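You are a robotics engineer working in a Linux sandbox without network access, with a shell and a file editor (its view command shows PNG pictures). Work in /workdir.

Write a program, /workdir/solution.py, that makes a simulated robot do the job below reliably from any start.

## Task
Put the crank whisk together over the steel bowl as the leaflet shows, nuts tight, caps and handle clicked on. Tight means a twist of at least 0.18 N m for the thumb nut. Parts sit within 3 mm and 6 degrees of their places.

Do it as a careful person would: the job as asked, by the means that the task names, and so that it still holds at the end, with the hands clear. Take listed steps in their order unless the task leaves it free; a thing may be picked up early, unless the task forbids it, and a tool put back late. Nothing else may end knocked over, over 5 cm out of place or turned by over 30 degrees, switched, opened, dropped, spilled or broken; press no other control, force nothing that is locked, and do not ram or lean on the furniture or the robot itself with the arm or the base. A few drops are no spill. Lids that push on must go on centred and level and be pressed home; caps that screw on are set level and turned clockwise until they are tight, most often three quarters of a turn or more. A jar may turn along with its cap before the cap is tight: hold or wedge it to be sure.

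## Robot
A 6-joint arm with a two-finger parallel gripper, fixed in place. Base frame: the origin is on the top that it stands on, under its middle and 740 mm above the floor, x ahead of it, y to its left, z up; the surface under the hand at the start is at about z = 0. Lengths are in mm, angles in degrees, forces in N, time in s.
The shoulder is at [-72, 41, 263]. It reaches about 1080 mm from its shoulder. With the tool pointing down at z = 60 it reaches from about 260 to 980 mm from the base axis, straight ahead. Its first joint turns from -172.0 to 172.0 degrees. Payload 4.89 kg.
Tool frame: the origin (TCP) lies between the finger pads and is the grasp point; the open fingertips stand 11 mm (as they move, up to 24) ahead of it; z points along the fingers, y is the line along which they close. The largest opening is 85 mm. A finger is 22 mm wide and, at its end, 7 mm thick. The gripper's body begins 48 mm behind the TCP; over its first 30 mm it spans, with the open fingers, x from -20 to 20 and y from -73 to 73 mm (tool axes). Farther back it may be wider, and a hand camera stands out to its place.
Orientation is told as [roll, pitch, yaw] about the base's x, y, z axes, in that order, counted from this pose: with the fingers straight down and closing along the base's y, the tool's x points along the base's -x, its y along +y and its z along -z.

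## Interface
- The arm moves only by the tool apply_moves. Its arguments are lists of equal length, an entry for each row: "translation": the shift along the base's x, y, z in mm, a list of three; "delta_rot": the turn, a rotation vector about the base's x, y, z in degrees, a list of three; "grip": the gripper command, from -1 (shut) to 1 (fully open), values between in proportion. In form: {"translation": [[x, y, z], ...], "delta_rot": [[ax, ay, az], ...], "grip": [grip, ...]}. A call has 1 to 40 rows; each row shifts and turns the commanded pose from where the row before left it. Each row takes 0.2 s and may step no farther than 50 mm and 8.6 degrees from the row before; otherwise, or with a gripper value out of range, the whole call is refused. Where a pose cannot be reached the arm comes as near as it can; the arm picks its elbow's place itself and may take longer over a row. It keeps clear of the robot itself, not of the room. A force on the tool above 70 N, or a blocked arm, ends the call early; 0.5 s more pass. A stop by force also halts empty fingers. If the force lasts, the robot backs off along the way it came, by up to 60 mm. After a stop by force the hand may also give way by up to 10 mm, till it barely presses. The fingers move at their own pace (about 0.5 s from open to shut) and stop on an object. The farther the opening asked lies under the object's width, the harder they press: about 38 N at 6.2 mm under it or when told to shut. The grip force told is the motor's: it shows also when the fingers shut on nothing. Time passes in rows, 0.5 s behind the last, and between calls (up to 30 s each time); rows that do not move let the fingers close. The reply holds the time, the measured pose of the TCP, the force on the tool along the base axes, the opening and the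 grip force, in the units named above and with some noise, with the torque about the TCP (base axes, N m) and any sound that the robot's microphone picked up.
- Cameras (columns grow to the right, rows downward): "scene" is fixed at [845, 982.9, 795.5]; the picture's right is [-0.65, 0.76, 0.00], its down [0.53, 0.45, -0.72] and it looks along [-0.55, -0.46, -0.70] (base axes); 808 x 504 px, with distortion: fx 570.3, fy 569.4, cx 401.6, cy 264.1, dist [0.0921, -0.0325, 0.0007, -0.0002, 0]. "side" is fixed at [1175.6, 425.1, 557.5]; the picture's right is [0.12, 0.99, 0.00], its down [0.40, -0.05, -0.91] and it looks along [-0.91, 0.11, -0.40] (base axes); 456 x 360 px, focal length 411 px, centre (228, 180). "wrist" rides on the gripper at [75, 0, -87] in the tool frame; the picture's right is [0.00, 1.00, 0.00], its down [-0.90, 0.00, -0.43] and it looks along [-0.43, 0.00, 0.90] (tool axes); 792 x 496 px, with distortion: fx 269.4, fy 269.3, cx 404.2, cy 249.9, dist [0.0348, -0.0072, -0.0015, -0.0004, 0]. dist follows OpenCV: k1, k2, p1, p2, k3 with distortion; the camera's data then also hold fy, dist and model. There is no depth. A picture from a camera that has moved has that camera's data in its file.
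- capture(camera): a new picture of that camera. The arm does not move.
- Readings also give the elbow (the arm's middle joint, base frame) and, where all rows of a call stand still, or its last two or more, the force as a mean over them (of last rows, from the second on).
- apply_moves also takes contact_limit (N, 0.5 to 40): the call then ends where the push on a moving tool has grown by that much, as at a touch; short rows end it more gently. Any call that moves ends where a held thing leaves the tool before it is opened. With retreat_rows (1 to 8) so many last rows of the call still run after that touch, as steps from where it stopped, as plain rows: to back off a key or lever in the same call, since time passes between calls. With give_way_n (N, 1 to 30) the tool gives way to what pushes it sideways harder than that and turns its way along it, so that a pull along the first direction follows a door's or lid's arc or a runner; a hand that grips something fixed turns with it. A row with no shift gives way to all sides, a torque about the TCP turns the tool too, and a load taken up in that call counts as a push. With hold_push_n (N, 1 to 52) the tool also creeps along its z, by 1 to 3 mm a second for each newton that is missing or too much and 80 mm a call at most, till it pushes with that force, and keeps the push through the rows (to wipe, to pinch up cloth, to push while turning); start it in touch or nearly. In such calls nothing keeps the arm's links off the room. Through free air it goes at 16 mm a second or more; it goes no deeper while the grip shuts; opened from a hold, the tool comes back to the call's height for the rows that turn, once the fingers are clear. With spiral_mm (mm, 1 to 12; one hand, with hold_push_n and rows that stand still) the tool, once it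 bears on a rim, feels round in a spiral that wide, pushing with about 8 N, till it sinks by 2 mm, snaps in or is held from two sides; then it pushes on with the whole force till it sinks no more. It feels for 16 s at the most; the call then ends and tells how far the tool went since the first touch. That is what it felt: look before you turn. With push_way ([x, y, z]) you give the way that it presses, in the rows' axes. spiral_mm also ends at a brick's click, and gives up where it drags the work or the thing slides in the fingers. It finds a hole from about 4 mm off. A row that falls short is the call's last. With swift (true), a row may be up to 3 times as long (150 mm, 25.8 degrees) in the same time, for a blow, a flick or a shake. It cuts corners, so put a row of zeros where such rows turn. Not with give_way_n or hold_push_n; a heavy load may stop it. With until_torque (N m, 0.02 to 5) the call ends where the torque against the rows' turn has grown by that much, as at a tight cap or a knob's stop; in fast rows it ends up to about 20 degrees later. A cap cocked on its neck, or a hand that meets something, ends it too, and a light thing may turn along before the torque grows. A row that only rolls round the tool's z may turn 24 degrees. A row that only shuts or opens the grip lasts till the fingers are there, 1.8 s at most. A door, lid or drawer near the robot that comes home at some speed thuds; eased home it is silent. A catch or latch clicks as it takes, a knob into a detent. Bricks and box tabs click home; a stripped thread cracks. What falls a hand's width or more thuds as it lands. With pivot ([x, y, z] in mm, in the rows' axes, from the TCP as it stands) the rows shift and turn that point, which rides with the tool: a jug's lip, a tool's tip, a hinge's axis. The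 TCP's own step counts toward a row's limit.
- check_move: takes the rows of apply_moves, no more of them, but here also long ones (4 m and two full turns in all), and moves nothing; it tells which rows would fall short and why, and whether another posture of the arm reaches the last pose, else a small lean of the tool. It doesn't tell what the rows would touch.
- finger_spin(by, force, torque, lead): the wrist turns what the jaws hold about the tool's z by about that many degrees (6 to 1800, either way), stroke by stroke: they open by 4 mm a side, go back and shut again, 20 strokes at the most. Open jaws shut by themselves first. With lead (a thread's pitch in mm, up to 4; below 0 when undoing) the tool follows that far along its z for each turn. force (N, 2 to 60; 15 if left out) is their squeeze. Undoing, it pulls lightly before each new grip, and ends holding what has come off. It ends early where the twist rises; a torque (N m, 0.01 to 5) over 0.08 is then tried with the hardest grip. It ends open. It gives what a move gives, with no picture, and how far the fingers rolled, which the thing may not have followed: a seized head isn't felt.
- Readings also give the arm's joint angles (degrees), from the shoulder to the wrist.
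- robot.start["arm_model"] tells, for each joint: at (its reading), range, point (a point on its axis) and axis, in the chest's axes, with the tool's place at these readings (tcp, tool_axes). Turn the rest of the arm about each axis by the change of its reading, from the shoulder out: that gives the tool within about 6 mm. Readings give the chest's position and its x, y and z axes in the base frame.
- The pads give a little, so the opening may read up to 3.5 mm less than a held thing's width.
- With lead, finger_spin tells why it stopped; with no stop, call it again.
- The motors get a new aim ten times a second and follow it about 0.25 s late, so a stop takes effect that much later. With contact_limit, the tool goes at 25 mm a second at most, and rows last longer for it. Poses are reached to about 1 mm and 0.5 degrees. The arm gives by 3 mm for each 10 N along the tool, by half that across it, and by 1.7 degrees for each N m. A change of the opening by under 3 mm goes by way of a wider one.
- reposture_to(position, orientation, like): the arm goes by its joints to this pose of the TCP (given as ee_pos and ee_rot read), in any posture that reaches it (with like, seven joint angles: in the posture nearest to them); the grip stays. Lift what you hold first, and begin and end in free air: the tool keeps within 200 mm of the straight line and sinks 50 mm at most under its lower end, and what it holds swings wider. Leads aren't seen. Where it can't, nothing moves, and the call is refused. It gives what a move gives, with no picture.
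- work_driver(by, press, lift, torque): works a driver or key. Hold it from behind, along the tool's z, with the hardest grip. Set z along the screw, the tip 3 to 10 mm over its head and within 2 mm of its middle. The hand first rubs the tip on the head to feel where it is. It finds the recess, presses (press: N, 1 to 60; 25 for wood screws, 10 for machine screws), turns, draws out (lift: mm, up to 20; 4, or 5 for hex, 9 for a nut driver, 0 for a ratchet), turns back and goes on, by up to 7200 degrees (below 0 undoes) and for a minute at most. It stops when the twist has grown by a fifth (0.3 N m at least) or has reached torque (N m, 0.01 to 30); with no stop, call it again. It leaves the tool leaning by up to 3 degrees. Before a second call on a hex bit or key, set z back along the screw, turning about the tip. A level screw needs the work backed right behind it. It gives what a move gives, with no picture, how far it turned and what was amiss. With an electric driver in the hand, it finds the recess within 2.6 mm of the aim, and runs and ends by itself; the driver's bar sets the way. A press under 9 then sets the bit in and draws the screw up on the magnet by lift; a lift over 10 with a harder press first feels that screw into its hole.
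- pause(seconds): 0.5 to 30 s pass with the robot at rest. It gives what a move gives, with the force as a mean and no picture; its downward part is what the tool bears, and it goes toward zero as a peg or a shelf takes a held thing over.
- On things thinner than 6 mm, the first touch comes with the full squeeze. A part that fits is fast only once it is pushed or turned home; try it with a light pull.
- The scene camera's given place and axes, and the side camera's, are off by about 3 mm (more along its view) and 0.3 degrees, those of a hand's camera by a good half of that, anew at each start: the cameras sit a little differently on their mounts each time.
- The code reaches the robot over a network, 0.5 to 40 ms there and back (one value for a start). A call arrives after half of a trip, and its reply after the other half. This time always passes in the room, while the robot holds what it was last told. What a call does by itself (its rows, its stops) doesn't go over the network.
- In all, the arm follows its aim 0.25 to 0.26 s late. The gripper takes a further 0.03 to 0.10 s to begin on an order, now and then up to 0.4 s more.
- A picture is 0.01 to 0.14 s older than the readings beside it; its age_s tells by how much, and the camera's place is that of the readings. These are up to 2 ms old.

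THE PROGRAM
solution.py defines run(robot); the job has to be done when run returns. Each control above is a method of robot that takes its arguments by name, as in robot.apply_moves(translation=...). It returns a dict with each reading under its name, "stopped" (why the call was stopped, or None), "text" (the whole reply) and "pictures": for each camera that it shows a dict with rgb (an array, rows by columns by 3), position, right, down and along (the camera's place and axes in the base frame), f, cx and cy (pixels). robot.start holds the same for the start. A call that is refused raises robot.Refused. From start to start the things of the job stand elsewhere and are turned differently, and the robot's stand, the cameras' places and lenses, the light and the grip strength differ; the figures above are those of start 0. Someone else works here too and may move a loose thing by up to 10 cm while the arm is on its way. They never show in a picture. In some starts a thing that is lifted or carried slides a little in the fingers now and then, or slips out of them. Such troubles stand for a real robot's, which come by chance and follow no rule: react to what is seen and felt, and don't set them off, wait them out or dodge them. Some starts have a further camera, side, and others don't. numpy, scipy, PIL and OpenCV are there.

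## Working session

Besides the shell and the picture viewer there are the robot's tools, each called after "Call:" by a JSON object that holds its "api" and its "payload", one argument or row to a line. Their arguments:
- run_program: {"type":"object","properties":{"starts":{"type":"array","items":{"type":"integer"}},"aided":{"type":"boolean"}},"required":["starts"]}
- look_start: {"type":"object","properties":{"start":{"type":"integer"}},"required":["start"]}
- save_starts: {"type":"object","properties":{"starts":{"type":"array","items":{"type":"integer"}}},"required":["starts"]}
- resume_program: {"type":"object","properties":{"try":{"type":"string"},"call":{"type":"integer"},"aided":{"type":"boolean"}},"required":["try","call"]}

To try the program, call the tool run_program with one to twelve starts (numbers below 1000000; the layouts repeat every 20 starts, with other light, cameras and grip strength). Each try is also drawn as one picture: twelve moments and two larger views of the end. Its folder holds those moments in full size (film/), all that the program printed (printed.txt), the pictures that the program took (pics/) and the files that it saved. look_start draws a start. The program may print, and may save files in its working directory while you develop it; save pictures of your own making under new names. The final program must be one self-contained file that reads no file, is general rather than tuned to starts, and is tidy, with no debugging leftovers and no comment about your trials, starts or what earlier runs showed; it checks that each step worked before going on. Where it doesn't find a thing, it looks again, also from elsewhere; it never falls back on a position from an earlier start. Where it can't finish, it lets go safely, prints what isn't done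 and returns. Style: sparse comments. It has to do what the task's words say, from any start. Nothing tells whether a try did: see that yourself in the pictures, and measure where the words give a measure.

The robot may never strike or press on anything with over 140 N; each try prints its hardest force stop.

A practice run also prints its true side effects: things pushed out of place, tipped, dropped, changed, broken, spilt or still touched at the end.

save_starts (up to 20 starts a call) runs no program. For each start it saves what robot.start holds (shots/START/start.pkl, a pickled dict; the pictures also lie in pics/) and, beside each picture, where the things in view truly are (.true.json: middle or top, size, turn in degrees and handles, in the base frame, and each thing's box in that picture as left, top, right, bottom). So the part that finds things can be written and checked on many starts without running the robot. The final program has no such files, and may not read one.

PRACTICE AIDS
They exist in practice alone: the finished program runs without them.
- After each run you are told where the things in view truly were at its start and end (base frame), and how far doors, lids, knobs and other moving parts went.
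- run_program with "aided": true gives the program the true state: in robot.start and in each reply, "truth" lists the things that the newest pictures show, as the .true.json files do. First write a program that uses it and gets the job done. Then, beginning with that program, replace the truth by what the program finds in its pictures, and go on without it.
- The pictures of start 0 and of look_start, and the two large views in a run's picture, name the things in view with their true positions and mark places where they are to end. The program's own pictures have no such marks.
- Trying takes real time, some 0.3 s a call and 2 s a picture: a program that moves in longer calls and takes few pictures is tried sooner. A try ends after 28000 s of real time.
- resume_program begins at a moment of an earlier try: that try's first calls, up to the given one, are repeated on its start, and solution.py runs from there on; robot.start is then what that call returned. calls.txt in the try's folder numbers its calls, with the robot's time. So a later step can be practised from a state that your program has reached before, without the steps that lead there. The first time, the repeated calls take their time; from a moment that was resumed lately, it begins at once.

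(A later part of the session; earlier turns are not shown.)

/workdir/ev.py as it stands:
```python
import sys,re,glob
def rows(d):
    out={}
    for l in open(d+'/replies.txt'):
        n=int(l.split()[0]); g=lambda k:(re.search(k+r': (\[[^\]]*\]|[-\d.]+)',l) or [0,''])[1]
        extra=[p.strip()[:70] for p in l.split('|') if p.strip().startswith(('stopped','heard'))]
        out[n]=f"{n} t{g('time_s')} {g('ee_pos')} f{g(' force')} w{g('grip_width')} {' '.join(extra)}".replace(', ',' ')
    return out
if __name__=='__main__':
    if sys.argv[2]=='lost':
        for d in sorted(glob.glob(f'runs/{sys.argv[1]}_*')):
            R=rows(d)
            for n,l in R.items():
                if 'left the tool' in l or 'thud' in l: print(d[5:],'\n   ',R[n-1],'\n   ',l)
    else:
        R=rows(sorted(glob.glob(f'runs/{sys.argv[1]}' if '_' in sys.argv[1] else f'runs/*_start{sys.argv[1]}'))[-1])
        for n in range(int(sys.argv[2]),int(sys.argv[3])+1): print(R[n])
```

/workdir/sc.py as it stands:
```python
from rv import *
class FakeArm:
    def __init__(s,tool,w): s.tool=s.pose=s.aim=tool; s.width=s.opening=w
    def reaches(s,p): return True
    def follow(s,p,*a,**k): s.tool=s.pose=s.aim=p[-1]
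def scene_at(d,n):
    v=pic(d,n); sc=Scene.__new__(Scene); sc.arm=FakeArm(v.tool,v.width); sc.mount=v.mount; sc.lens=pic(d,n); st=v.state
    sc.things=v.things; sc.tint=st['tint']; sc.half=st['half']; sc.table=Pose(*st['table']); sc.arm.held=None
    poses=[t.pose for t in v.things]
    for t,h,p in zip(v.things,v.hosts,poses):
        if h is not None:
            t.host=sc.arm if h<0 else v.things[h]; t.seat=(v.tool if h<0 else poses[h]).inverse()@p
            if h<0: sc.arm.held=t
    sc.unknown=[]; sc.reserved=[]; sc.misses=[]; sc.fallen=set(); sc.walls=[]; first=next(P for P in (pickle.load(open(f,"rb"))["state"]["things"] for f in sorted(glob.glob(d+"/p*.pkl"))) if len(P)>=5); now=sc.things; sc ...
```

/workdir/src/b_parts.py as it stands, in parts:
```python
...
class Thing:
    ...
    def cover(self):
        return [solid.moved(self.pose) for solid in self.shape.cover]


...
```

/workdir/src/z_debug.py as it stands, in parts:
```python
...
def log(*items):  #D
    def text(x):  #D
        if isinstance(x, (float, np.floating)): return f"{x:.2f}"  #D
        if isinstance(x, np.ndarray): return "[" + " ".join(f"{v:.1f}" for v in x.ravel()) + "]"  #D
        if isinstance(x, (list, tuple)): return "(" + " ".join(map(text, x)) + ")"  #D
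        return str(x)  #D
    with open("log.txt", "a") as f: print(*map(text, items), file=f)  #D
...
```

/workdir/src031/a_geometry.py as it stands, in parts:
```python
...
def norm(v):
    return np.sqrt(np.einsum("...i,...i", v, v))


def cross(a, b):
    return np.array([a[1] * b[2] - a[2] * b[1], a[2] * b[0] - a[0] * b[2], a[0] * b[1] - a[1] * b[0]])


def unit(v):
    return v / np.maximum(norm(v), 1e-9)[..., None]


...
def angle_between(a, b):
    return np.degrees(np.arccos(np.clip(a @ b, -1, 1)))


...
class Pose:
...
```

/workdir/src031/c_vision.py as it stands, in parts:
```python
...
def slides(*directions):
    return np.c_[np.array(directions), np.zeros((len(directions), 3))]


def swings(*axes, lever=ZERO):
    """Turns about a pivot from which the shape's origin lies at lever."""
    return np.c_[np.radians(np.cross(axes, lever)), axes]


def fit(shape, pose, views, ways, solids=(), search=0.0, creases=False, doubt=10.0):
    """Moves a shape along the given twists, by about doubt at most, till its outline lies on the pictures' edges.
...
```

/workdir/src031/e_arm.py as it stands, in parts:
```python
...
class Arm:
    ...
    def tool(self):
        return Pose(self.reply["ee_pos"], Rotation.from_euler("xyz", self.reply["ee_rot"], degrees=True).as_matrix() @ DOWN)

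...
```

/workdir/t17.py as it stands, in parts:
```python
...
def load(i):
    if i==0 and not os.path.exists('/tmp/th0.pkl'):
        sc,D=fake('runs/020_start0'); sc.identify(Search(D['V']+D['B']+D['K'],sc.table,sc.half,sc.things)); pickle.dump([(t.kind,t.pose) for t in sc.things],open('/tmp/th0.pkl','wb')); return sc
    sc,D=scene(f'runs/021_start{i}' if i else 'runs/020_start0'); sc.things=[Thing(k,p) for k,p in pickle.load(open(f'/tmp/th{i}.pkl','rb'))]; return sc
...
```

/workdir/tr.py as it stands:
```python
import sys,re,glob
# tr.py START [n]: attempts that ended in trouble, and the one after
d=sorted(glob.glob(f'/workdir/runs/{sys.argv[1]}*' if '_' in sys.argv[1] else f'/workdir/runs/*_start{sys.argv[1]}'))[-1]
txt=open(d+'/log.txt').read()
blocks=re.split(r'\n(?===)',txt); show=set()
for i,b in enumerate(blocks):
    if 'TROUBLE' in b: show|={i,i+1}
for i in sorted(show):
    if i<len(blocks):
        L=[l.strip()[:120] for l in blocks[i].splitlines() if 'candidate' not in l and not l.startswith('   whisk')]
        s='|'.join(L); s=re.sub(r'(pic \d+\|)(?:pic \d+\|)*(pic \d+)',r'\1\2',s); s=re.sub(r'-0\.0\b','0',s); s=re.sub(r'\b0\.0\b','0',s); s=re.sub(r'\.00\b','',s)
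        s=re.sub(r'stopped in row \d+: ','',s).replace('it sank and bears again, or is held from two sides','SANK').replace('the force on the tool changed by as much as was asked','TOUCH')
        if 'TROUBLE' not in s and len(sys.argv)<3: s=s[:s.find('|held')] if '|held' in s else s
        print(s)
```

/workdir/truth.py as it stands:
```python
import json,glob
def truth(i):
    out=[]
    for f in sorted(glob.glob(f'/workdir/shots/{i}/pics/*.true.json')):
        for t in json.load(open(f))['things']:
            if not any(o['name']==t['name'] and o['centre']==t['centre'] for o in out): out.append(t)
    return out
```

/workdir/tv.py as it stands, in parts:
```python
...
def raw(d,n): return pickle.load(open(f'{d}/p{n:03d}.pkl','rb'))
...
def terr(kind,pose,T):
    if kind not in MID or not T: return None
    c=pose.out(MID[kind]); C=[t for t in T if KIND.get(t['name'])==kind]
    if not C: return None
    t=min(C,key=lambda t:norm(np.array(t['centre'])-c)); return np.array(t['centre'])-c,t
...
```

```bash
cd /workdir; for s in 032_start2 032_start5 032_start7 032_start1; do echo "#### $s"; python3 tr.py $s | cut -c1-1300; done
```

```text
#### 032_start2
== ring 0 143.20 65.89|plan ring 0 22 12 30 6.80 ([0 0 40.0])|pic 23|confirm [212.9 101.5 0] [0.3 0.2 0] 0.76|width 10 12|pic 24|held [0.3 0 0.1] 0.61|TEST DROP ring 0 20|way -5.35|pic 25|in hand 0.71 0.79|TROUBLE test drop
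== ring 1 173.80 73.81|pic 26|pic 28|gone ()|pic 29|pic 31|examine ring [386.0 -60.3 21.9] 4 0.59|askew 0.74 [-0.8 0.1 2.0] 0.92|plan ring 0.74 8 12 30 6.31 ([0 0 40.0])|pic 32|confirm [385.8 -59.8 23.9] [0.6 0.3 0] 0.91|width 11.70 12|pic 33|held [-0.4 0 -0.1] 0.46|pic 34|in hand 8.23 0.15|at [0.3 -0.1 6.7] [0.4 0 3.2]|at [0.4 -0.3 6.2] [-0.2 0.8 5.2]|pic 35|share 0.43|pic 36|pic 38|measure ring [-2.0 1.8 0] [0 0 0] 0.20 3|TROUBLE it did not stay in its place
== ring 2 264.10 112.37|pic 39|pic 41|measure ring [0 0 -4.9] [0 0 0] 0.23 3|pic 42|pic 44|gone ()|pic 45|pic 47|examine ring [387.7 -106.9 21.9] 4 0.65|askew 4.03 [0 -0.4 1.5] 0.89|plan ring 4.03 8 12 30 6.26 ([0 0 40.0])|pic 48|confirm [387.9 -107.0 23.4] [0.2 0.2 0] 0.98|width 11.90 12|pic 49|held [0.3 0 0] 0.71|pic 50|in hand 10.46 0.12|! call 71 TOUCH|at [1.3 1.3 9.6] [7.5 5.8 2.6]|at [1.4 1.6 7.8] [7.8 5.6 4.1]|! call 74 SANK|felt [-2.2 -0.8 5.4] [0.8 -0.6 0.5]|at [-2.2 -0.6 5.4] [-1.3 1.1 6.7]|pic 51|share 0.43|pic 52|pic 54|measure ring [-2.0 2.1 0] [0 0 0] 0.18 3|TROUBLE it did not stay in its place
== ring 3 380.20 154.13|pic 55|pic 57|measure ring [0 0 -6.3] [0 0 0] 0.23 3|pic 58|pic 60|gone ()|pic 61|pic 63|examine ring [385.6 -107.1 21.9] 4 0.70|askew 3.47 [0.3 -0.3 1.1] 0.86|plan ring 3.47 0 12 30 6.34 ([0 0 40.0])|pic 64|confirm [385.7 -107.3 23.0] [-0.2 0.2 0] 0.98|width 11.20 12|pic 65
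== bowl 0 483.90 199.90|plan bowl 0 12 2 38 1.22 ([0 0 40.0])|pic 71|confirm [382.2 300.3 0] [1.3 0 0] 0.82|width 4.90 2|pic 72|hangs 0.48 0.20 0.71|held [-0.8 0 0] 0.28|TEST DROP bowl 0 20|pic 73|in hand 0.19 0.46|TROUBLE test drop
== bowl 1 511.60 202.14|pic 74|pic 76|measure bowl [0 0 4.0] [0 0 0] 0.26 3|pic 77|pic 79|gone ()|pic 80|pic 82|examine bowl [382.2 -83.6 27.8] 13 0.73|askew 12.46 [0.2 -0.7 1.2] 0.71|plan bowl 13 12 2 38 1.27 ([0 0 40.0])|pic 83|confirm [382.3 -84.6 27.8] [0.1 -1.0 0] 0.74|width 4.40 2|pic 84|hangs 12.99 13.05 0.65
#### 032_start5
== ring 0 128.20 51.57|plan ring 0 30 12 30 7.50 ([0 0 40.0])|pic 23|confirm [208.0 -35.1 0] [0.2 -0.4 0] 0.76|width 10.10 12|pic 24|held [-0.6 0 -0.3] 0.59|TEST DROP ring 0 20|way -9.48|pic 25|in hand -0.12 0.44|TROUBLE test drop
== ring 1 159.40 57.85|pic 26|pic 28|gone ()|pic 29|pic 31|examine ring [372.6 -187.7 25.8] 8 0.59|askew 7.87 [0.2 -0.3 -1.6] 0.89|plan ring 7.87 0 12 30 5.22 ([0 0 40.0])|pic 32|confirm [373.0 -187.7 24.1] [0.3 0.3 0] 0.85|width 11.70 12|pic 33
== bowl 0 249.30 95.02|plan bowl 0 12 2 38 1.20 ([0 0 40.0])|pic 39|confirm [361.6 319.1 0] [0.6 0.4 0] 0.92|width 0.20 2|TROUBLE the grasp missed
== bowl 1 266.20 95.75|pic 40|pic 42|gone ()|pic 43|pic 45|examine bowl [370.1 241.6 0] 0 0.64|askew 0.54 [0.3 -0.3 2.3] 0.74|plan bowl 0 12 2 38 1.23 ([0 0 40.0])|pic 46|confirm [371.6 241.8 0] [1.4 0.2 0] 0.86|width 3.40 2|pic 47|hangs 0.45 0.32 0.68|held [-4.7 0 0] 0.33|TEST DROP bowl 10 40|pic 48|in hand 2.57 0.36|TROUBLE test drop
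== bowl 2 320.40 114.01|pic 49|pic 51|gone ()|pic 52|pic 54|examine bowl [327.4 384.4 0] 0 0.66|askew 0.32 [0.3 -0.6 1.7] 0.79|plan bowl 0.32 12 2 38 1.41 ([0 0 40.0])|pic 55|confirm [327.1 384.3 1.7] [-0.5 0.6 0] 0.75|width 2.50 2|pic 56|hangs 0.84 0.63 0.55
#### 032_start7
== ring 0 151.90 82.20|plan ring 0 30 12 30 7.29 ([0 0 40.0])|way 4.64|pic 22|confirm [221.3 -21.1 0] [0.1 -0.1 0] 0.75|width 10.20 12|pic 23|held [0.4 0 0.2] 0.54|TEST DROP ring 0 15|way 2.56|pic 24|in hand 0.67 0.65|TROUBLE test drop
== ring 1 189.90 88.89|pic 25|pic 27|measure ring [0 0 -5.9] [0 0 0] 0.30 3|pic 28|pic 30|gone ()|pic 31|pic 33|examine ring [464.8 -141.9 21.9] 4 0.72|askew 4.29 [0 0.5 1.0] 0.83|plan ring 4.29 0 12 30 5.36 ([0 0 40.0])|pic 34|confirm [464.5 -141.7 22.9] [-0.2 -0.4 0] 0.76|width 11.60 12|pic 35
== bowl 0 287.20 125.44|plan bowl 0 12 2 38 1.27 ([0 0 40.0])|pic 41|confirm [335.3 195.4 0] [1.6 -1.6 0] 0.67|width 3.90 2|pic 42|hangs 0.59 0.50 0.63|held [1.9 0 0] 0.34|TEST DROP bowl 0 30|pic 43|in hand 1.33 0.34|TROUBLE test drop
== bowl 1 315.90 128.17|pic 44|pic 46|gone ((blue cap 0.56))|pic 47|pic 49|examine bowl [452.9 -172.9 24.0] 8 0.33|askew 5.07 [-4.5 0.3 2.3] 0.44|plan bowl 5.07 12 2 38 1.21 ([0 0 40.0])|pic 50|confirm [448.4 -172.6 26.3] [0 0 0] 0.22|pic 51|pic 53|gone ((blue cap 0.50))|pic 54|pic 56|examine bowl [447.2 -164.1 24.1] 8 0.39|askew 3.49 [-0.6 -5.1 3.5] 0.58|TROUBLE it is not where it was
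== bowl 2 375.50 163.45|plan bowl 3.49 12 2 38 1.19 ([0 0 40.0])|pic 57|confirm [447.0 -170.4 27.6] [0.4 -1.2 0] 0.36|width 4.10 2|pic 58|hangs 1.80 3.24 0.64|held [-3.8 0 0] 0.32|pic 59|in hand 2.64 0.23|! call 93 the held thing left the tool|TROUBLE the bowl slipped out of the fingers
== bowl 3 404.90 165.15|pic 60|pic 62|measure bowl [0 0 0.6] [0 0 0] 0.70 3|pic 63|share 1|plan bowl 0.22 12 2 38 1.19 ([0 0 40.0])|pic 64|confirm [476.3 -143.3 18.6] [0.8 -0.7 0] 0.69|width 3.60 2|pic 65|hangs 0.15 0.30 0.72
#### 032_start1
== bowl 0 194.70 75.77|plan bowl 0 12 2 38 1.16 ([0 0 40.0])|pic 30|confirm [-2.0 490.8 0] [1.0 3.0 0] 0.69|width 4.90 2|pic 31|hangs 0.84 0.41 0.80|held [-0.7 0 0] 0.35|TEST DROP bowl 0 15|way None|way 0.44|pic 32|in hand -0.18 0.61|TROUBLE test drop
== bowl 1 223.10 78.10|pic 33|pic 35|gone ((blue cap 0.61) (handle 0.37) (gear 0.59))|pic 36|pic 38|examine bowl [354.8 290.7 32.1] 19 0.49|askew 17.07 [2.5 -0.5 -0.5] 0.70|plan bowl 17.07 12 2 38 1.15 ([0 0 40.0])|pic 39|confirm [357.3 291.2 31.6] [0 1.0 0] 0.79|width 2.70 2|pic 40|hangs 16.84 16.88 0.78
== spacer 0 377.80 103.51|plan spacer 0 0 22 40 2.37 ([0 0 40.0])|pic 53|confirm [650.2 276.7 0] [0 0 0] 0.96|width 0 22|TROUBLE the grasp missed
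== spacer 1 389.20 105.09|pic 54|pic 56|gone ()|pic 57|pic 59|examine spacer [650.2 224.9 0] 0 0.98|plan spacer 0 0 22 40 2.36 ([0 0 40.0])|pic 60|confirm [649.9 224.7 0] [-0.3 -0.2 0] 0.97|width 21.70 22|pic 61
```

```bash
cd /workdir; cat > t67.py <<'E'
import pickle,glob,sys,numpy as np,re
for d in sorted(glob.glob('runs/03[0-2]_start*')+glob.glob('runs/027_start*')+glob.glob('runs/025_start*')):
    L=open(d+'/log.txt').read()
    i=L.find('== ring 0'); m=re.search(r'pic (\d+)',L[i:]); n=int(m.group(1))
    p=pickle.load(open(f'{d}/p{n:03d}.pkl','rb'))
    st=[t for t in p['state']['things'] if t[0]=='stand'][0]
    tr=None
    for k in range(n,0,-1):
        q=pickle.load(open(f'{d}/p{k:03d}.pkl','rb'))
        if q.get('truth'):
            T=q['truth']; T=T if isinstance(T,list) else T.get('things',T)
            c=[t for t in T if 'stand' in str(t.get('name'))]
            if c: tr=c[0]; break
    yaw=np.degrees(np.arctan2(st[2][1,0],st[2][0,0]))
    if tr: print(d[5:],(st[1][:2]-np.array(tr['middle'][:2])).round(1),round((yaw-tr['turn']+90)%180-90,1) if 'turn' in tr else tr, 'drag' in L[:i])
E
python3 t67.py 2>&1 | cut -c1-250
```

```text
Traceback (most recent call last):
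  File "/workdir/t67.py", line 15, in <module>
    if tr: print(d[5:],(st[1][:2]-np.array(tr['middle'][:2])).round(1),round((yaw-tr['turn']+90)%180-90,1) if 'turn' in tr else tr, 'drag' in L[:i])
                                           ~~^^^^^^^^^^
KeyError: 'middle'
```

```bash
cd /workdir; cat tv.py | head -30; python3 - <<'E'
import pickle
q=pickle.load(open('runs/032_start9/p023.pkl','rb')); print(q['truth'][:2])
E
```

```text
from sc import *
MID={'stand':[0,0,79],'ring':[0,0,5.5],'bowl':[0,0,51.6],'bridge':[0,27.5,36.5],'spacer':[0,0,20],'whisk':[0,0,-33.5],'gear':[0,0,9],'crank':[14.5,0,31.5],'funnel':[0,0,31.5],'nut':[0,0,8],'cap':[0,0,7],'blue cap':[0,0,8],'handle':[0,0,18.5]}
def raw(d,n): return pickle.load(open(f'{d}/p{n:03d}.pkl','rb'))
def count(d): return len(glob.glob(d+'/p[0-9]*.pkl'))
def terr(kind,pose,T):
    if kind not in MID or not T: return None
    c=pose.out(MID[kind]); C=[t for t in T if KIND.get(t['name'])==kind]
    if not C: return None
    t=min(C,key=lambda t:norm(np.array(t['centre'])-c)); return np.array(t['centre'])-c,t
if __name__=='__main__':
  if sys.argv[1]=='held':
    for d in sorted(glob.glob(f'runs/{sys.argv[2]}_*')):
        first=None; out=[]
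        for n in range(1,count(d)+1):
            p=raw(d,n); H=[(k,Pose(a,R)) for k,a,R,h in p['state']['things'] if h==-1]
            if not H: first=None; continue
            k,P=H[0]; tool=Pose(*p['tool']); e=terr(k,P,p['truth'])
            if e is None: continue
            if first is None: first=tool.inverse()@P
            P0=tool@first; e,t=terr(k,P0,p['truth'])
            if norm(e)>1.7 or abs(t['tilt']-P0.tilt)>2.5: out.append(f"{n}{k[:4]} w{e.round(1)} t{(e@tool.R).round(1)} tilt{t['tilt']:.0f}/{P0.tilt:.0f}")
        print(d[9:],' | '.join(out).replace('  ',' '))
[{'name': 'whisk stand', 'centre': [348.0, 44.0, 79.0], 'size': [310.0, 140.0, 158.0], 'yaw': 89.0, 'tilt': 0, 'foot_top_z': [0.0, 158.0]}, {'name': 'bowl ring', 'centre': [190.0, 93.0, 6.0], 'size': [112.0, 112.0, 11.0], 'yaw': 15.0, 'tilt': 0, 'foot_top_z': [0.0, 11.0]}]
```

```bash
cd /workdir; sed -i "s/tr\['middle'\]/tr['centre']/; s/tr\['turn'\]/tr['yaw']/; s/'turn' in tr/'yaw' in tr/" t67.py; python3 t67.py 2>&1 | cut -c1-250 | paste - - | column -t
```

```text
bash: column: command not found
```

```bash
cd /workdir; python3 t67.py 2>&1 | cut -c1-250 | paste - - - | sed 's/_start/:/g; s/False//g'
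```

```text
025:0 [-0.9  0.3] -0.5 	025:1 [ 0.2 -0.4] -0.2 	025:10 [ 0.3 -0.1] 0.2 True
025:11 [-0.1  0. ] 0.3 	025:13 [0.3 0.6] -0.0 	025:16 [0.3 0.3] -0.2 True
025:17 [-0.5  0.1] -0.0 	025:18 [-0.1 -0.3] 0.4 	025:2 [ 0.1 -0. ] -0.4 
025:7 [ 0.3 -0.9] 0.2 	027:0 [-0.5  0.2] -0.5 	027:10 [-0.2 -0.2] 0.3 True
027:11 [-0.3 -0.4] 0.3 	027:12 [0.3 0.2] -0.5 	027:14 [ 0.1 -0.3] 0.0 
027:15 [-0.2 -0.2] -0.2 True	027:16 [0.4 0.4] 0.3 True	027:19 [0.1 0.4] -0.2 True
027:3 [ 0.1 -0.3] 0.1 	027:4 [-0.8 -0.1] 0.1 	030:20 [ 0.5 -0.2] -0.4 
030:24 [-0.1  0.2] 0.3 	030:27 [ 0.6 -0.5] 0.2 	030:30 [ 0.6 -0.1] -0.4 True
030:31 [-0.3 -0.2] 0.2 	030:32 [ 0.  -0.2] -0.3 	030:34 [ 0.2 -0.3] 0.0 
030:35 [-0.3 -0.2] -0.1 True	030:36 [0.1 0.4] 0.4 True	030:39 [-0.3 -0.4] 0.3 True
032:1 [ 0.1 -0. ] -0.4 	032:2 [ 0.3 -0.4] -0.2 	032:3 [ 0.3 -0.3] 0.1 
032:4 [0.  0.3] 0.4 	032:5 [-0.2 -0.3] -0.4 	032:6 [ 0.6 -0.5] -0.4 
032:7 [ 0.6 -0.6] 0.3 	032:9 [ 2.6 -3.8] -1.9 	
```

```bash
cd /workdir; head -32 runs/032_start9/log.txt | cut -c1-120 | tr '\n' '|'; echo; cat sc.py; cat dev.py | head -40; python3 - <<'E'
import pickle,numpy as np
for n in range(1,24):
    p=pickle.load(open(f'runs/032_start9/p{n:03d}.pkl','rb'))
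    st=[t for t in p['state']['things'] if t[0]=='stand']
    if st: print(n,st[0][1].round(1),round(np.degrees(np.arctan2(st[0][2][1,0],st[0][2][0,0])),1),p['mount'][0].round(1),end=' | ')
E
```

```text
   pic 1|   pic 2|   pic 3|   pic 4|  candidate stand [351.0 43.9 0.0] 0.00 0.74 0.41|  candidate rack [749.2 297.3 0.0] 0.00 0.48 0.58|  candidate rack [898.6 300.4 0.0] 0.00 0.21 0.36|  candidate bowl [110.5 319.8 0.0] 0.00 0.55 0.41|  candidate bowl [313.7 450.7 0.0] 0.00 0.24 0.20|  candidate bowl [613.6 431.9 0.0] 0.00 0.23 0.16|  candidate bridge [425.2 253.4 0.0] 0.00 0.78 0.53|  candidate leaflet [469.5 390.3 0.0] 0.00 0.78 0.60|  candidate rack [749.2 297.3 0.0] 0.00 0.48 0.58|  candidate rack [879.3 306.9 0.0] 0.00 0.20 0.38|  candidate bowl [110.5 319.8 0.0] 0.00 0.55 0.41|   pic 5|   pic 6|   pic 7|   pic 8|   pic 9|   pic 10|   pic 11|   pic 12|   pic 13|   pic 14|   pic 15|   pic 16|mount [73.1 0.1 -88.5]|  candidate funnel [831.0 301.7 84.0] 0.00 0.61 0.81|  candidate ring [189.5 93.0 0.0] 0.00 0.83 0.91|  candidate crank [511.5 122.3 0.0] 0.00 0.69 0.69|  candidate blue cap [745.4 184.0 0.0] 0.00 0.83 0.85|
from rv import *
class FakeArm:
    def __init__(s,tool,w): s.tool=s.pose=s.aim=tool; s.width=s.opening=w
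    def reaches(s,p): return True
    def follow(s,p,*a,**k): s.tool=s.pose=s.aim=p[-1]
def scene_at(d,n):
    v=pic(d,n); sc=Scene.__new__(Scene); sc.arm=FakeArm(v.tool,v.width); sc.mount=v.mount; sc.lens=pic(d,n); st=v.state
    sc.things=v.things; sc.tint=st['tint']; sc.half=st['half']; sc.table=Pose(*st['table']); sc.arm.held=None
    poses=[t.pose for t in v.things]
    for t,h,p in zip(v.things,v.hosts,poses):
        if h is not None:
            t.host=sc.arm if h<0 else v.things[h]; t.seat=(v.tool if h<0 else poses[h]).inverse()@p
            if h<0: sc.arm.held=t
    sc.unknown=[]; sc.reserved=[]; sc.misses=[]; sc.fallen=set(); sc.walls=[]; first=next(P for P in (pickle.load(open(f,"rb"))["state"]["things"] for f in sorted(glob.glob(d+"/p*.pkl"))) if len(P)>=5); now=sc.things; sc.things=[Thing(k,Pose(a,R)) for k,a,R,h in first]; sc.raise_walls(); sc.things=now; return sc,v
import glob,pickle,sys,os
for _f in sorted(glob.glob('/workdir/src/*.py')): exec(compile(open(_f).read(),_f,'exec'))
np.set_printoptions(precision=2,suppress=True,linewidth=170)
def nominal():
    s,c=np.sin(np.radians(25.46)),np.cos(np.radians(25.46))
    return Pose([75,0,-87],np.c_[[0,1,0],[-c,0,-s],[-s,0,c]])
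def loadview(n,mount):
    p=pickle.load(open(n if n.endswith('.pkl') else n+'.pkl','rb'))
    return View(p,Pose(p['ee_pos'],Rotation.from_euler('xyz',p['ee_rot'],degrees=True).as_matrix()@DOWN),p.get('grip') or 85,mount)
def overlay(view,items,scale=3,pad=25,solids=(),creases=False,size=None):
    tr=[Trace(view,sh,pose,solids,3,creases) for sh,pose in items]
    px=np.vstack([t.pixel for t in tr])
    if not len(px): px=view.project(items[0][1].p)[None]
    H,W=view.rgb.shape[:2]
    lo=np.clip(px.min(0)-pad,0,[W-9,H-9]).astype(int); hi=np.clip(px.max(0)+pad,lo+8,[W,H]).astype(int)
    if size: scale=min(size/(hi-lo).max(),8)
    im=cv2.resize(view.rgb[lo[1]:hi[1],lo[0]:hi[0],::-1].copy(),None,fx=scale,fy=scale,interpolation=cv2.INTER_CUBIC)
    for q in px: cv2.circle(im,tuple(np.rint(((q-lo+.5)*scale-.5)*8).astype(int).tolist()),8,(255,0,255),-1,cv2.LINE_AA,3)
    return im
def sheet(ims,cols,name='/workdir/v/a.png'):
    H=max(i.shape[0] for i in ims);W=max(i.shape[1] for i in ims)
    out=np.zeros((H*-(-len(ims)//cols),W*cols,3),np.uint8)
    for k,i in enumerate(ims): out[k//cols*H:k//cols*H+i.shape[0],k%cols*W:k%cols*W+i.shape[1]]=i
    cv2.imwrite(name,out)
def mount1():
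    return Pose([74.05,0.19,-87.74],turn([0.03,-0.03,-0.15])@nominal().R)
def pview(view,o,u,v,w,h,s,st=10):
    o,u,v=map(lambda a:np.asarray(a,float),(o,u,v))
    A,B=np.meshgrid((np.arange(int(w*s))+.5)/s-w/2,h/2-(np.arange(int(h*s))+.5)/s)
    uv=view.project(o+A[...,None]*u+B[...,None]*v).astype(np.float32)
    im=cv2.remap(view.rgb,uv[...,0],uv[...,1],cv2.INTER_CUBIC)[...,::-1].copy()
    import geo
    return geo.grid(im,w,h,s,st)
def tri(views,uvs):
    A=np.zeros((3,3)); b=np.zeros(3)
    for v,uv in zip(views,uvs):
        d=v.rays(np.array([uv],float))[0]; M=np.eye(3)-np.outer(d,d); A+=M; b+=M@v.camera.p
    return np.linalg.solve(A,b)
from truth import truth as _truth
KIND={'whisk stand':'stand','bowl ring':'ring','footed steel bowl':'bowl','gear bridge':'bridge','spacer':'spacer','wire whisk':'whisk','small gear':'gear','crank gear':'crank','sugar funnel':'funnel','thumb nut':'nut','spindle cap':'cap','axle cap':'blue cap','crank knob':'handle'}
5 [351.   43.9   0. ] -93.4 [ 75.3  -0.2 -86.3] | 6 [351.   43.9   0. ] -93.4 [ 75.3  -0.2 -86.3] | 7 [351.   43.9   0. ] -93.4 [ 75.3  -0.2 -86.3] | 8 [351.   43.9   0. ] -93.4 [ 75.3  -0.2 -86.3] | 9 [351.   43.9   0. ] -93.4 [ 75.3  -0.2 -86.3] | 10 [351.   43.9   0. ] -93.4 [ 75.3  -0.2 -86.3] | 11 [351.   43.9   0. ] -93.4 [ 75.3  -0.2 -86.3] | 12 [351.   43.9   0. ] -93.4 [ 75.3  -0.2 -86.3] | 13 [351.   43.9   0. ] -93.4 [ 75.3  -0.2 -86.3] | 14 [351.   43.9   0. ] -93.4 [ 75.3  -0.2 -86.3] | 15 [351.   43.9   0. ] -93.4 [ 75.3  -0.2 -86.3] | 16 [351.   43.9   0. ] -93.4 [ 75.3  -0.2 -86.3] | 17 [350.6  40.2   0. ] -92.9 [ 73.1   0.1 -88.5] | 18 [350.6  40.2   0. ] -92.9 [ 73.1   0.1 -88.5] | 19 [350.6  40.2   0. ] -92.9 [ 73.1   0.1 -88.5] | 20 [350.6  40.2   0. ] -92.9 [ 73.1   0.1 -88.5] | 21 [350.6  40.2   0.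 ] -92.9 [ 73.1   0.1 -88.5] | 22 [350.6  40.2   0. ] -92.9 [ 73.1   0.1 -88.5] | 23 [350.6  40.2   0. ] -92.9 [ 73.1   0.1 -88.5] | 
```

```bash
cd /workdir; grep -h "adjust ring" runs/0{25,27,30,31,32}_*/log.txt | awk '{print $5}' | sort | uniq -c; python3 rv.py 032_start2 3 0.66 - 32 33 34 48 49 50; python3 - <<'E'
from tv import *
d='runs/032_start2'
for n in (32,33,34,35,48,49,50,51):
    p=raw(d,n); k,a,R,h=[t for t in p['state']['things'] if t[0]=='ring'][0]; P=Pose(a,R); e=terr('ring',P,p['truth']); tool=Pose(*p['tool'])
    print(n,h,P.p,P.tilt,e and (e[0],e[0]@tool.R,e[1]['tilt'],e[1]['yaw']),tool.p,tool.axis,p['width'])
E
```

```text
     27 18.0]
      2 22.0]
32 None [385.2  -60.16  23.91] 0.7379978524817097 (array([-0.14,  0.2 , -0.41]), array([ 0.18, -0.07,  0.44]), 0, -160.0) [434.2 -52.4 120.3] [-0.04  0.14 -0.99] 30.5
33 None [385.83 -59.81  23.91] 0.7379978524817097 (array([ 0.22, -1.15, -0.41]), array([-1.2 , -0.21,  0.24]), 1, -159.0) [432.8 -43.8  55.7] [-0.04  0.14 -0.99] 11.7
34 -1 [382.53 -98.02  46.31] 0.09902680664291154 (array([ 5.46, -8.98, -6.81]), array([-11.33,   0.69,   5.28]), 9, -144.0) [427.6 -76.2  77.4] [-0.07  0.12 -0.99] 9.9
35 0 [383.29 -97.4   18.  ] 0.0 (array([ 4.71, -9.6 ,  4.5 ]), array([-9.97, -0.23, -5.95]), 5, -143.0) [431.9 -84.7 118.8] [-0.06  0.13 -0.99] 29.7
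48 None [ 387.7  -107.28   23.39] 4.030772699132821 (array([ 0.44, -0.08, -0.87]), array([-0.09,  0.41,  0.88]), 5, -143.0) [ 432.2 -118.2  120.4] [ 0.04  0.07 -1.  ] 30.0
49 None [ 387.92 -107.05   23.39] 4.030772699133002 (array([ 1.22, -0.31, -0.87]), array([-0.23,  1.21,  0.91]), 4, -143.0) [ 436.9 -113.2   56.9] [ 0.05  0.07 -1.  ] 11.9
50 -1 [383.52 -97.05  46.61] 0.42212678214732885 (array([ 6.49, -9.91, -9.11]), array([-12.98,   1.14,   7.32]), 14, -97.0) [428.9 -76.3  78.6] [-0.06  0.13 -0.99] 10.0
51 0 [383.29 -97.4   18.  ] 0.0 (array([ 2.71, -9.6 ,  4.5 ]), array([-8.95, -2.24, -5.89]), 4, -97.0) [432.  -84.4 117.9] [-0.09  0.13 -0.99] 29.8
```

View /workdir/v/a.png

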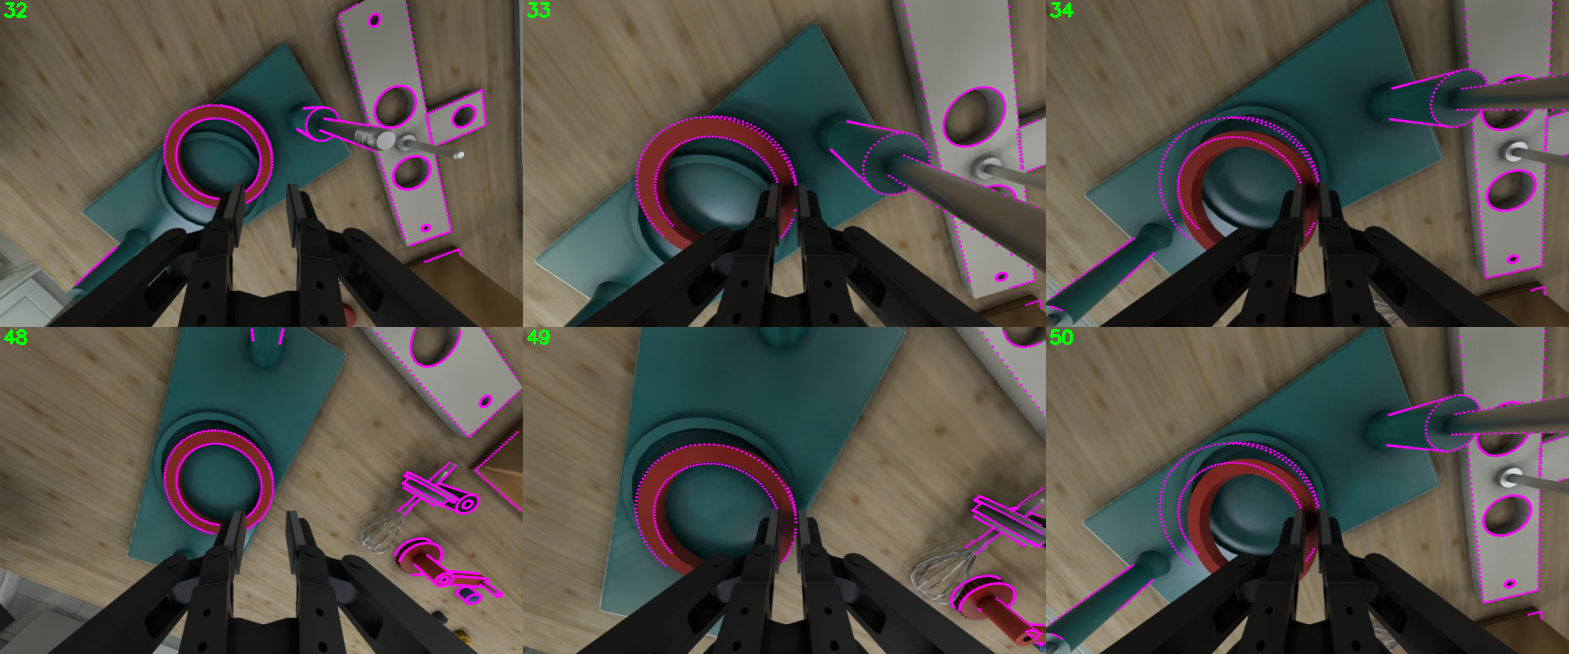

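```bash
cd /workdir; python3 - <<'E'
import glob,re,collections
R=collections.defaultdict(list)
for d in sorted(glob.glob('runs/02[5-7]_start*')+glob.glob('runs/03[0-2]_start*')):
    L=open(d+'/log.txt').read()
    for b in re.split(r'\n(?===)',L):
        for m in re.finditer(r'plan (ring|bowl|bridge) (\S+) (\S+) (\S+).*?width (\S+).*?in hand (\S+) (\S+)',b,re.S):
            R[m.group(1),round(float(m.group(3))),round(float(m.group(4)))].append(f"{float(m.group(7)):.2f}"[1:]+('!' if 'TROUBLE it did' in b or 'does not go' in b else ''))
for k in sorted(R): print(k,' '.join(sorted(R[k])))
E
```

```text
('bowl', 12, 2) .23 .24 .26 .32 .34 .35 .36 .39 .39 .41 .42 .42 .42 .43 .43 .43! .44 .45 .46 .46 .46 .47 .48 .48 .49 .49 .49 .50 .50 .50 .52 .53! .55 .57 .57 .57 .60 .60 .61 .62 .65 .66 .66 .67 .68 .68 .69 .70 .71 .71 .71 .71 .73 .74 .74 .76 .81
('bridge', 0, 8) .72 .74 .75 .78 .82 .84 .88 .88 .90 .90 .94
('bridge', 0, 42) .31 .42 .45 .47 .55 .56 .61 .64 .66 .67 .67 .69 .69 .70 .72 .72 .72 .74 .77 .78 .81 .81 .83 .84 .86
('bridge', 15, 8) .42 .64 .76 .82 .84 .88
('bridge', 22, 8) .66 .78 .82 .90
('ring', 0, 12) .36 .45 .48 .49 .50 .51 .53 .54 .55 .57 .57 .57 .59 .61 .63 .63 .65 .67 .68 .70 .70 .70 .75 .77 .77 .81
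('ring', 8, 12) .12! .15! .27 .51 .53 .71 .80
('ring', 15, 12) .24 .34 .76
('ring', 22, 12) .16 .17 .25 .44 .53 .79
('ring', 30, 12) .44 .48 .51 .55 .56 .65 .66 .71 .77 .81 .85 .88
```

```bash
cd /workdir; cat > t68.py <<'E'
from tv import *
import re
kind=sys.argv[1]
for d in sorted(glob.glob('runs/02[5-7]_start*')+glob.glob('runs/03[02]_start*')):
    L=open(d+'/log.txt').read()
    for m in re.finditer(r'pic (\d+)\n  in hand (\S+) (\S+)',L):
        n=int(m.group(1)); p=raw(d,n); H=[k for k,a,R,h in p['state']['things'] if h==-1]
        if H!=[kind]: continue
        sc,v=scene_at(d,n); t=sc.held; cover=sc.cover(t); P=t.pose
        e=terr(kind,P,p['truth'])
        if e is None: continue
        a,ma=fit(t.shape,P,[v],slides(Z),cover,9,True)
        lever=P.p-v.tool.p; across=unit(cross(Z,v.tool.R[:,1]))
        b,mb=fit(t.shape,P,[v],np.r_[swings(Z,across,lever=lever),slides(Z),swings(v.tool.R[:,1],lever=lever)],cover,16,True,6)
        eb=terr(kind,b,p['truth'])
        if ma<0.5 or norm(e[0][:2])>2 or norm(eb[0][:2])>2: print(d[5:].replace('_start',':'),n,f"lean {angle_between(v.tool.axis,-Z):.0f}",e[0].round(1),e[1]['tilt'],f"{ma:.2f} ->",eb[0].round(1),f"{b.tilt:.1f} {mb:.2f}")
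E
python3 t68.py ring
```

```text
025:11 25 lean 22 [ 0.3 -1.7  0.2] 0 0.17 -> [ 0.2 -0.1 -1.7] 0.0 0.79
025:13 25 lean 0 [-0.2 -0.5  0.8] 0 0.49 -> [ 0.1  0.  -0.6] 1.4 0.68
025:17 25 lean 15 [ 0.9  0.5 -0.3] 0 0.34 -> [ 0.3  0.4 -0.8] 0.4 0.64
025:18 25 lean 0 [-0.1 -0.6  0.1] 0 0.48 -> [-0.2 -0.5 -0.8] 1.4 0.73
025:2 39 lean 22 [-0.6 -0.2  0.1] 1 0.44 -> [-0.1 -0.7 -1.7] 0.7 0.92
027:11 29 lean 22 [ 0.3 -2.4 -1.2] 1 0.16 -> [ 0.3  0.1 -1.6] 0.7 0.73
027:11 30 lean 22 [ 1.4 -4.5  3.2] 5 0.10 -> [ 0.2 -0.7 -2.2] 4.5 0.70
030:31 29 lean 22 [ 1.1 -1.2 -0.4] 0 0.25 -> [ 1.2 -0.  -1.9] 0.5 0.77
030:32 24 lean 15 [ 1.5  0.7 -1.5] 3 0.24 -> [0.  0.6 0.1] 1.8 0.78
030:34 25 lean 8 [ 0.9  0.4 -1. ] 3 0.27 -> [ 0.3  0.2 -0.8] 3.8 0.83
030:36 28 lean 0 [-0.1 -0.1  1. ] 0 0.50 -> [-0.1 -0.1 -0.8] 1.5 0.70
032:2 34 lean 8 [ 5.5 -9.  -6.8] 9 0.15 -> [-1.  -2.4 -4. ] 8.2 0.64
032:2 50 lean 8 [ 6.5 -9.9 -9.1] 14 0.12 -> [-1.6 -1.3  0.3] 9.6 0.41
032:5 25 lean 30 [ 0.  -0.3 -0.4] 1 0.44 -> [-0.8  0.  -1.5] 1.2 0.83
032:7 36 lean 0 [-0.5  0.4 -0.3] 0 0.45 -> [-0.3  0.1 -0.9] 1.1 0.67
032:9 35 lean 0 [0.  0.5 1.1] 1 0.36 -> [ 0.1  0.5 -0.4] 2.3 0.61
```

```bash
cd /workdir; python3 t68.py bowl; python3 t68.py bridge
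```

```text
025:0 34 lean 12 [-1.8 -0.8  3. ] 1 0.49 -> [-2.8  0.2 -0.1] 1.4 0.80
025:1 29 lean 12 [-1.9 -1.2  1.5] 1 0.73 -> [-2.1 -0.9 -1.7] 0.9 0.76
025:10 38 lean 12 [ 2.2 -0.8  1.1] 2 0.43 -> [-0.7  0.9 -0.9] 1.1 0.77
025:11 29 lean 12 [ 0.2 -0.2  0.8] 1 0.43 -> [ 0.2  1.  -1.8] 0.2 0.76
025:13 34 lean 12 [-0.2 -1.1 -2.2] 1 0.74 -> [-1.7 -1.5 -1.5] 0.9 0.91
025:17 29 lean 12 [1.2 0.7 1.6] 1 0.26 -> [-1.3 -0.3 -0.7] 0.2 0.79
025:18 29 lean 12 [2.8 1.  0.5] 1 0.42 -> [-1.1  1.2 -0.5] 1.0 0.53
025:7 28 lean 12 [-1.9  0.8  1.3] 1 0.48 -> [-1.9  1.  -0.7] 0.2 0.81
027:10 32 lean 12 [-3.   1.   0.7] 1 0.50 -> [-1.2  1.3 -1. ] 0.3 0.76
027:11 34 lean 12 [ 0.9 -1.4  1.8] 1 0.32 -> [ 0.9  2.1 -0.8] 0.9 0.72
027:14 29 lean 12 [-2.7 -0.5 -1.2] 2 0.49 -> [ 0.2 -0.1 -2.6] 1.0 0.75
027:15 49 lean 12 [ 1.8  1.2 -0.3] 1 0.49 -> [ 1.2 -0.6  0.6] 0.2 0.62
027:16 36 lean 12 [-0.2 -1.8  1.5] 1 0.69 -> [-1.1 -3.2 -0.3] 0.8 0.80
027:19 32 lean 12 [-0.9  0.3  1.4] 1 0.74 -> [-2.6  1.3 -0.3] 0.8 0.78
027:4 39 lean 12 [-1.7  0.5  0.5] 1 0.39 -> [-1.   1.6 -1. ] 1.4 0.92
030:20 32 lean 12 [ 0.2 -0.   0.9] 1 0.46 -> [-1.  -0.4 -0.8] 0.1 0.73
030:24 32 lean 12 [-0.6  0.8  1.6] 1 0.71 -> [-1.6  2.2  0.3] 0.8 0.78
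030:27 30 lean 12 [-1.6  1.   2.2] 1 0.70 -> [-1.5  1.5 -0.5] 1.0 0.79
030:30 35 lean 12 [-3.6  0.9 -0.3] 0 0.71 -> [-3.5  0.8 -0.2] 0.4 0.78
030:31 36 lean 12 [ 0.6 -0.6  0.5] 1 0.41 -> [ 1.3  0.8 -1.1] 1.0 0.69
030:34 32 lean 12 [-1.8 -0.1  1.1] 1 0.66 -> [-2.1  0.5 -1. ] 0.6 0.81
030:35 39 lean 12 [-0.2 -2.2  0.6] 1 0.45 -> [ 1.4  1.  -0.7] 0.9 0.83
030:36 35 lean 12 [-0.3 -2.4  1.3] 1 0.81 -> [-1.4 -2.4 -0.2] 1.2 0.77
030:39 35 lean 12 [-4.1  0.1  0.6] 1 0.39 -> [-0.8  0.6 -1.2] 0.3 0.71
032:2 73 lean 12 [-0.3  0.6 -1. ] 1 0.46 -> [-0.2  1.1 -0.7] 0.5 0.67
032:3 40 lean 12 [-2.5 -0.1 -7.4] 1 0.60 -> [-3.  -1.2 -3. ] 1.5 0.71
032:4 32 lean 12 [-0.1  0.8  1.8] 1 0.60 -> [-1.1  1.9 -1.1] 0.8 0.79
032:5 48 lean 3 [ 4.3 -0.9  1. ] 9 0.36 -> [-0.9  2.4 -0.6] 9.4 0.87
032:6 32 lean 12 [-1.6  1.6  3.4] 1 0.44 -> [-1.2  2.8 -0.3] 1.0 0.86
032:7 43 lean 12 [-2.5  0.9 -0.4] 1 0.34 -> [-2.1  1.  -2.1] 0.7 0.78
032:7 59 lean 12 [  4.6   6.8 -24.2] 10 0.23 -> [  1.3   6.  -21.5] 2.6 0.24
032:7 66 lean 12 [-2.9  1.7 -0.8] 1 0.46 -> [-2.6  1.5 -1.5] 0.2 0.80
032:9 55 lean 12 [ 1.6 -1.7  0.1] 2 0.43 -> [-0.5  0.7 -0.1] 1.0 0.62
032:9 56 lean 12 [ 3.8 -3.   1.2] 2 0.36 -> [ 0.6  1.2 -0.2] 1.1 0.62
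032:9 57 lean 12 [ 6.2 -5.   2.9] 5 0.28 -> [1.9 0.5 0.5] 2.2 0.36
032:9 58 lean 12 [ 6.8 -1.1  2.8] 5 0.35 -> [ 3.4  2.4 -1.7] 2.2 0.49
032:9 65 lean 12 [-1.7  2.2  0.3] 1 0.53 -> [ 0.1  1.8 -1. ] 0.9 0.70
032:9 66 lean 12 [-4.1  4.1 -0.5] 4 0.26 -> [-1.8  2.1  1.6] 1.6 0.40
032:9 67 lean 12 [-4.6  4.2 -0.9] 5 0.27 -> [-4.4  3.2  0.7] 0.9 0.33
032:9 68 lean 12 [-6.4  1.4 -0.4] 5 0.43 -> [-5.3  4.4 -4.9] 3.4 0.54
032:9 75 lean 12 [ 2.1 -1.5  1.4] 1 0.42 -> [ 0.3  1.3 -0.2] 1.3 0.67
032:9 76 lean 12 [ 4.1 -3.9  1.5] 3 0.27 -> [ 1.2 -3.   6.3] 1.9 0.33
032:9 77 lean 15 [ 4.5 -3.9  2.1] 6 0.24 -> [ 0.4 -1.6  4. ] 1.9 0.36
032:9 87 lean 12 [-0.8  0.9 -0.6] 2 0.48 -> [-0.9  0.5 -1.2] 0.5 0.60
025:0 55 lean 0 [-0.7  0.7  0.1] 1 0.47 -> [-0.6  0.6 -0. ] 0.5 0.79
027:16 98 lean 0 [-0.1  1.2 -5.5] 3 0.31 -> [-0.   0.8 -3.2] 3.5 0.47
027:16 105 lean 0 [-0.5  0.3 -3.2] 2 0.45 -> [-0.3  0.1 -1.3] 2.0 0.48
030:34 50 lean 0 [ 0.4  1.8 -4.5] 3 0.42 -> [ 0.4  1.4 -3.1] 3.3 0.45
```

```bash
cd /workdir; grep -h "slipped out" runs/0{23,24,25,26,27,28,29,30,31,32}_*/log.txt | grep ^TROUBLE | sort | uniq -c | sort -rn; ls -d runs/0{23,24,25,26,27,28,29,30,31,32}_* | wc -l; grep -l "bridge slipped" runs/*/log.txt; cat t65.py
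```

```text
      8 TROUBLE the nut slipped out of the fingers
      6 TROUBLE the cap slipped out of the fingers 
      4 TROUBLE the spacer slipped out of the fingers
      4 TROUBLE the cap slipped out of the fingers
      3 TROUBLE the ring slipped out of the fingers
      3 TROUBLE the gear slipped out of the fingers
      3 TROUBLE the bridge slipped out of the fingers
      2 TROUBLE the whisk slipped out of the fingers 
      2 TROUBLE the whisk slipped out of the fingers
      2 TROUBLE the nut slipped out of the fingers 
      2 TROUBLE the crank slipped out of the fingers 
      2 TROUBLE the bowl slipped out of the fingers 
      2 TROUBLE the blue cap slipped out of the fingers
      1 TROUBLE the ring slipped out of the fingers 
      1 TROUBLE the crank slipped out of the fingers
      1 TROUBLE the bowl slipped out of the fingers
      1 TROUBLE the blue cap slipped out of the fingers 
62
runs/025_start2/log.txt
runs/027_start16/log.txt
runs/027_start3/log.txt
import glob,re,pickle,numpy as np
from ev import rows
out=[]
for d in sorted(glob.glob('runs/02[3-9]_*')+glob.glob('runs/03*')):
    try: R=rows(d); L=open(d+'/log.txt').read().splitlines(); st=pickle.load(open(sorted(glob.glob(d+'/p*.pkl'))[-1],'rb'))['state']
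    except Exception as e: continue
    S=[a for k,a,_,h in st['things'] if k=='stand']
    if not S: continue
    P={n:(float(re.search(r't([\d.]+)',l)[1]),np.array(re.search(r'\[([^\]]*)\]',l)[1].split(),float),float(re.search(r' w([-\d.]+)',l)[1])) for n,l in R.items() if re.search(r' w([-\d.]+)',l)}
    kinds=[l.split('the ')[1].split(' slipped')[0] for l in L if l.startswith('TROUBLE') and 'slipped' in l]
    ev=[n for n in P if n-1 in P and ((P[n][2]<0.6 and 1.5<P[n-1][2] and n-2 in P and abs(P[n-2][2]-P[n-1][2])<60 and np.linalg.norm(P[n][1]-P[n-1][1])>1.5 and P[n][0]-P[n-1][0]>0.5 and P[n-1][2]<62 and np.linalg.norm(P[n][1]-P[n-1][1])>3))]
    for i,n in enumerate(ev):
        a,b=P[n-1],P[n]
        print(d[5:],n,kinds[i] if len(kinds)==len(ev) else '?',f'dt{b[0]-a[0]:.1f} moved {np.linalg.norm(b[1]-a[1]):.0f} from stand {np.linalg.norm((a[1]-S[0])[:2]):.0f}->{np.linalg.norm((b[1]-S[0])[:2]):.0f} z {a[1][2]:.0f}->{b[1][2]:.0f}','LEFT' if 'left the' in R[n] else '')grep: runs/026_*/log.txt: No such file or directory
ls: cannot access 'runs/026_*': No such file or directory
```

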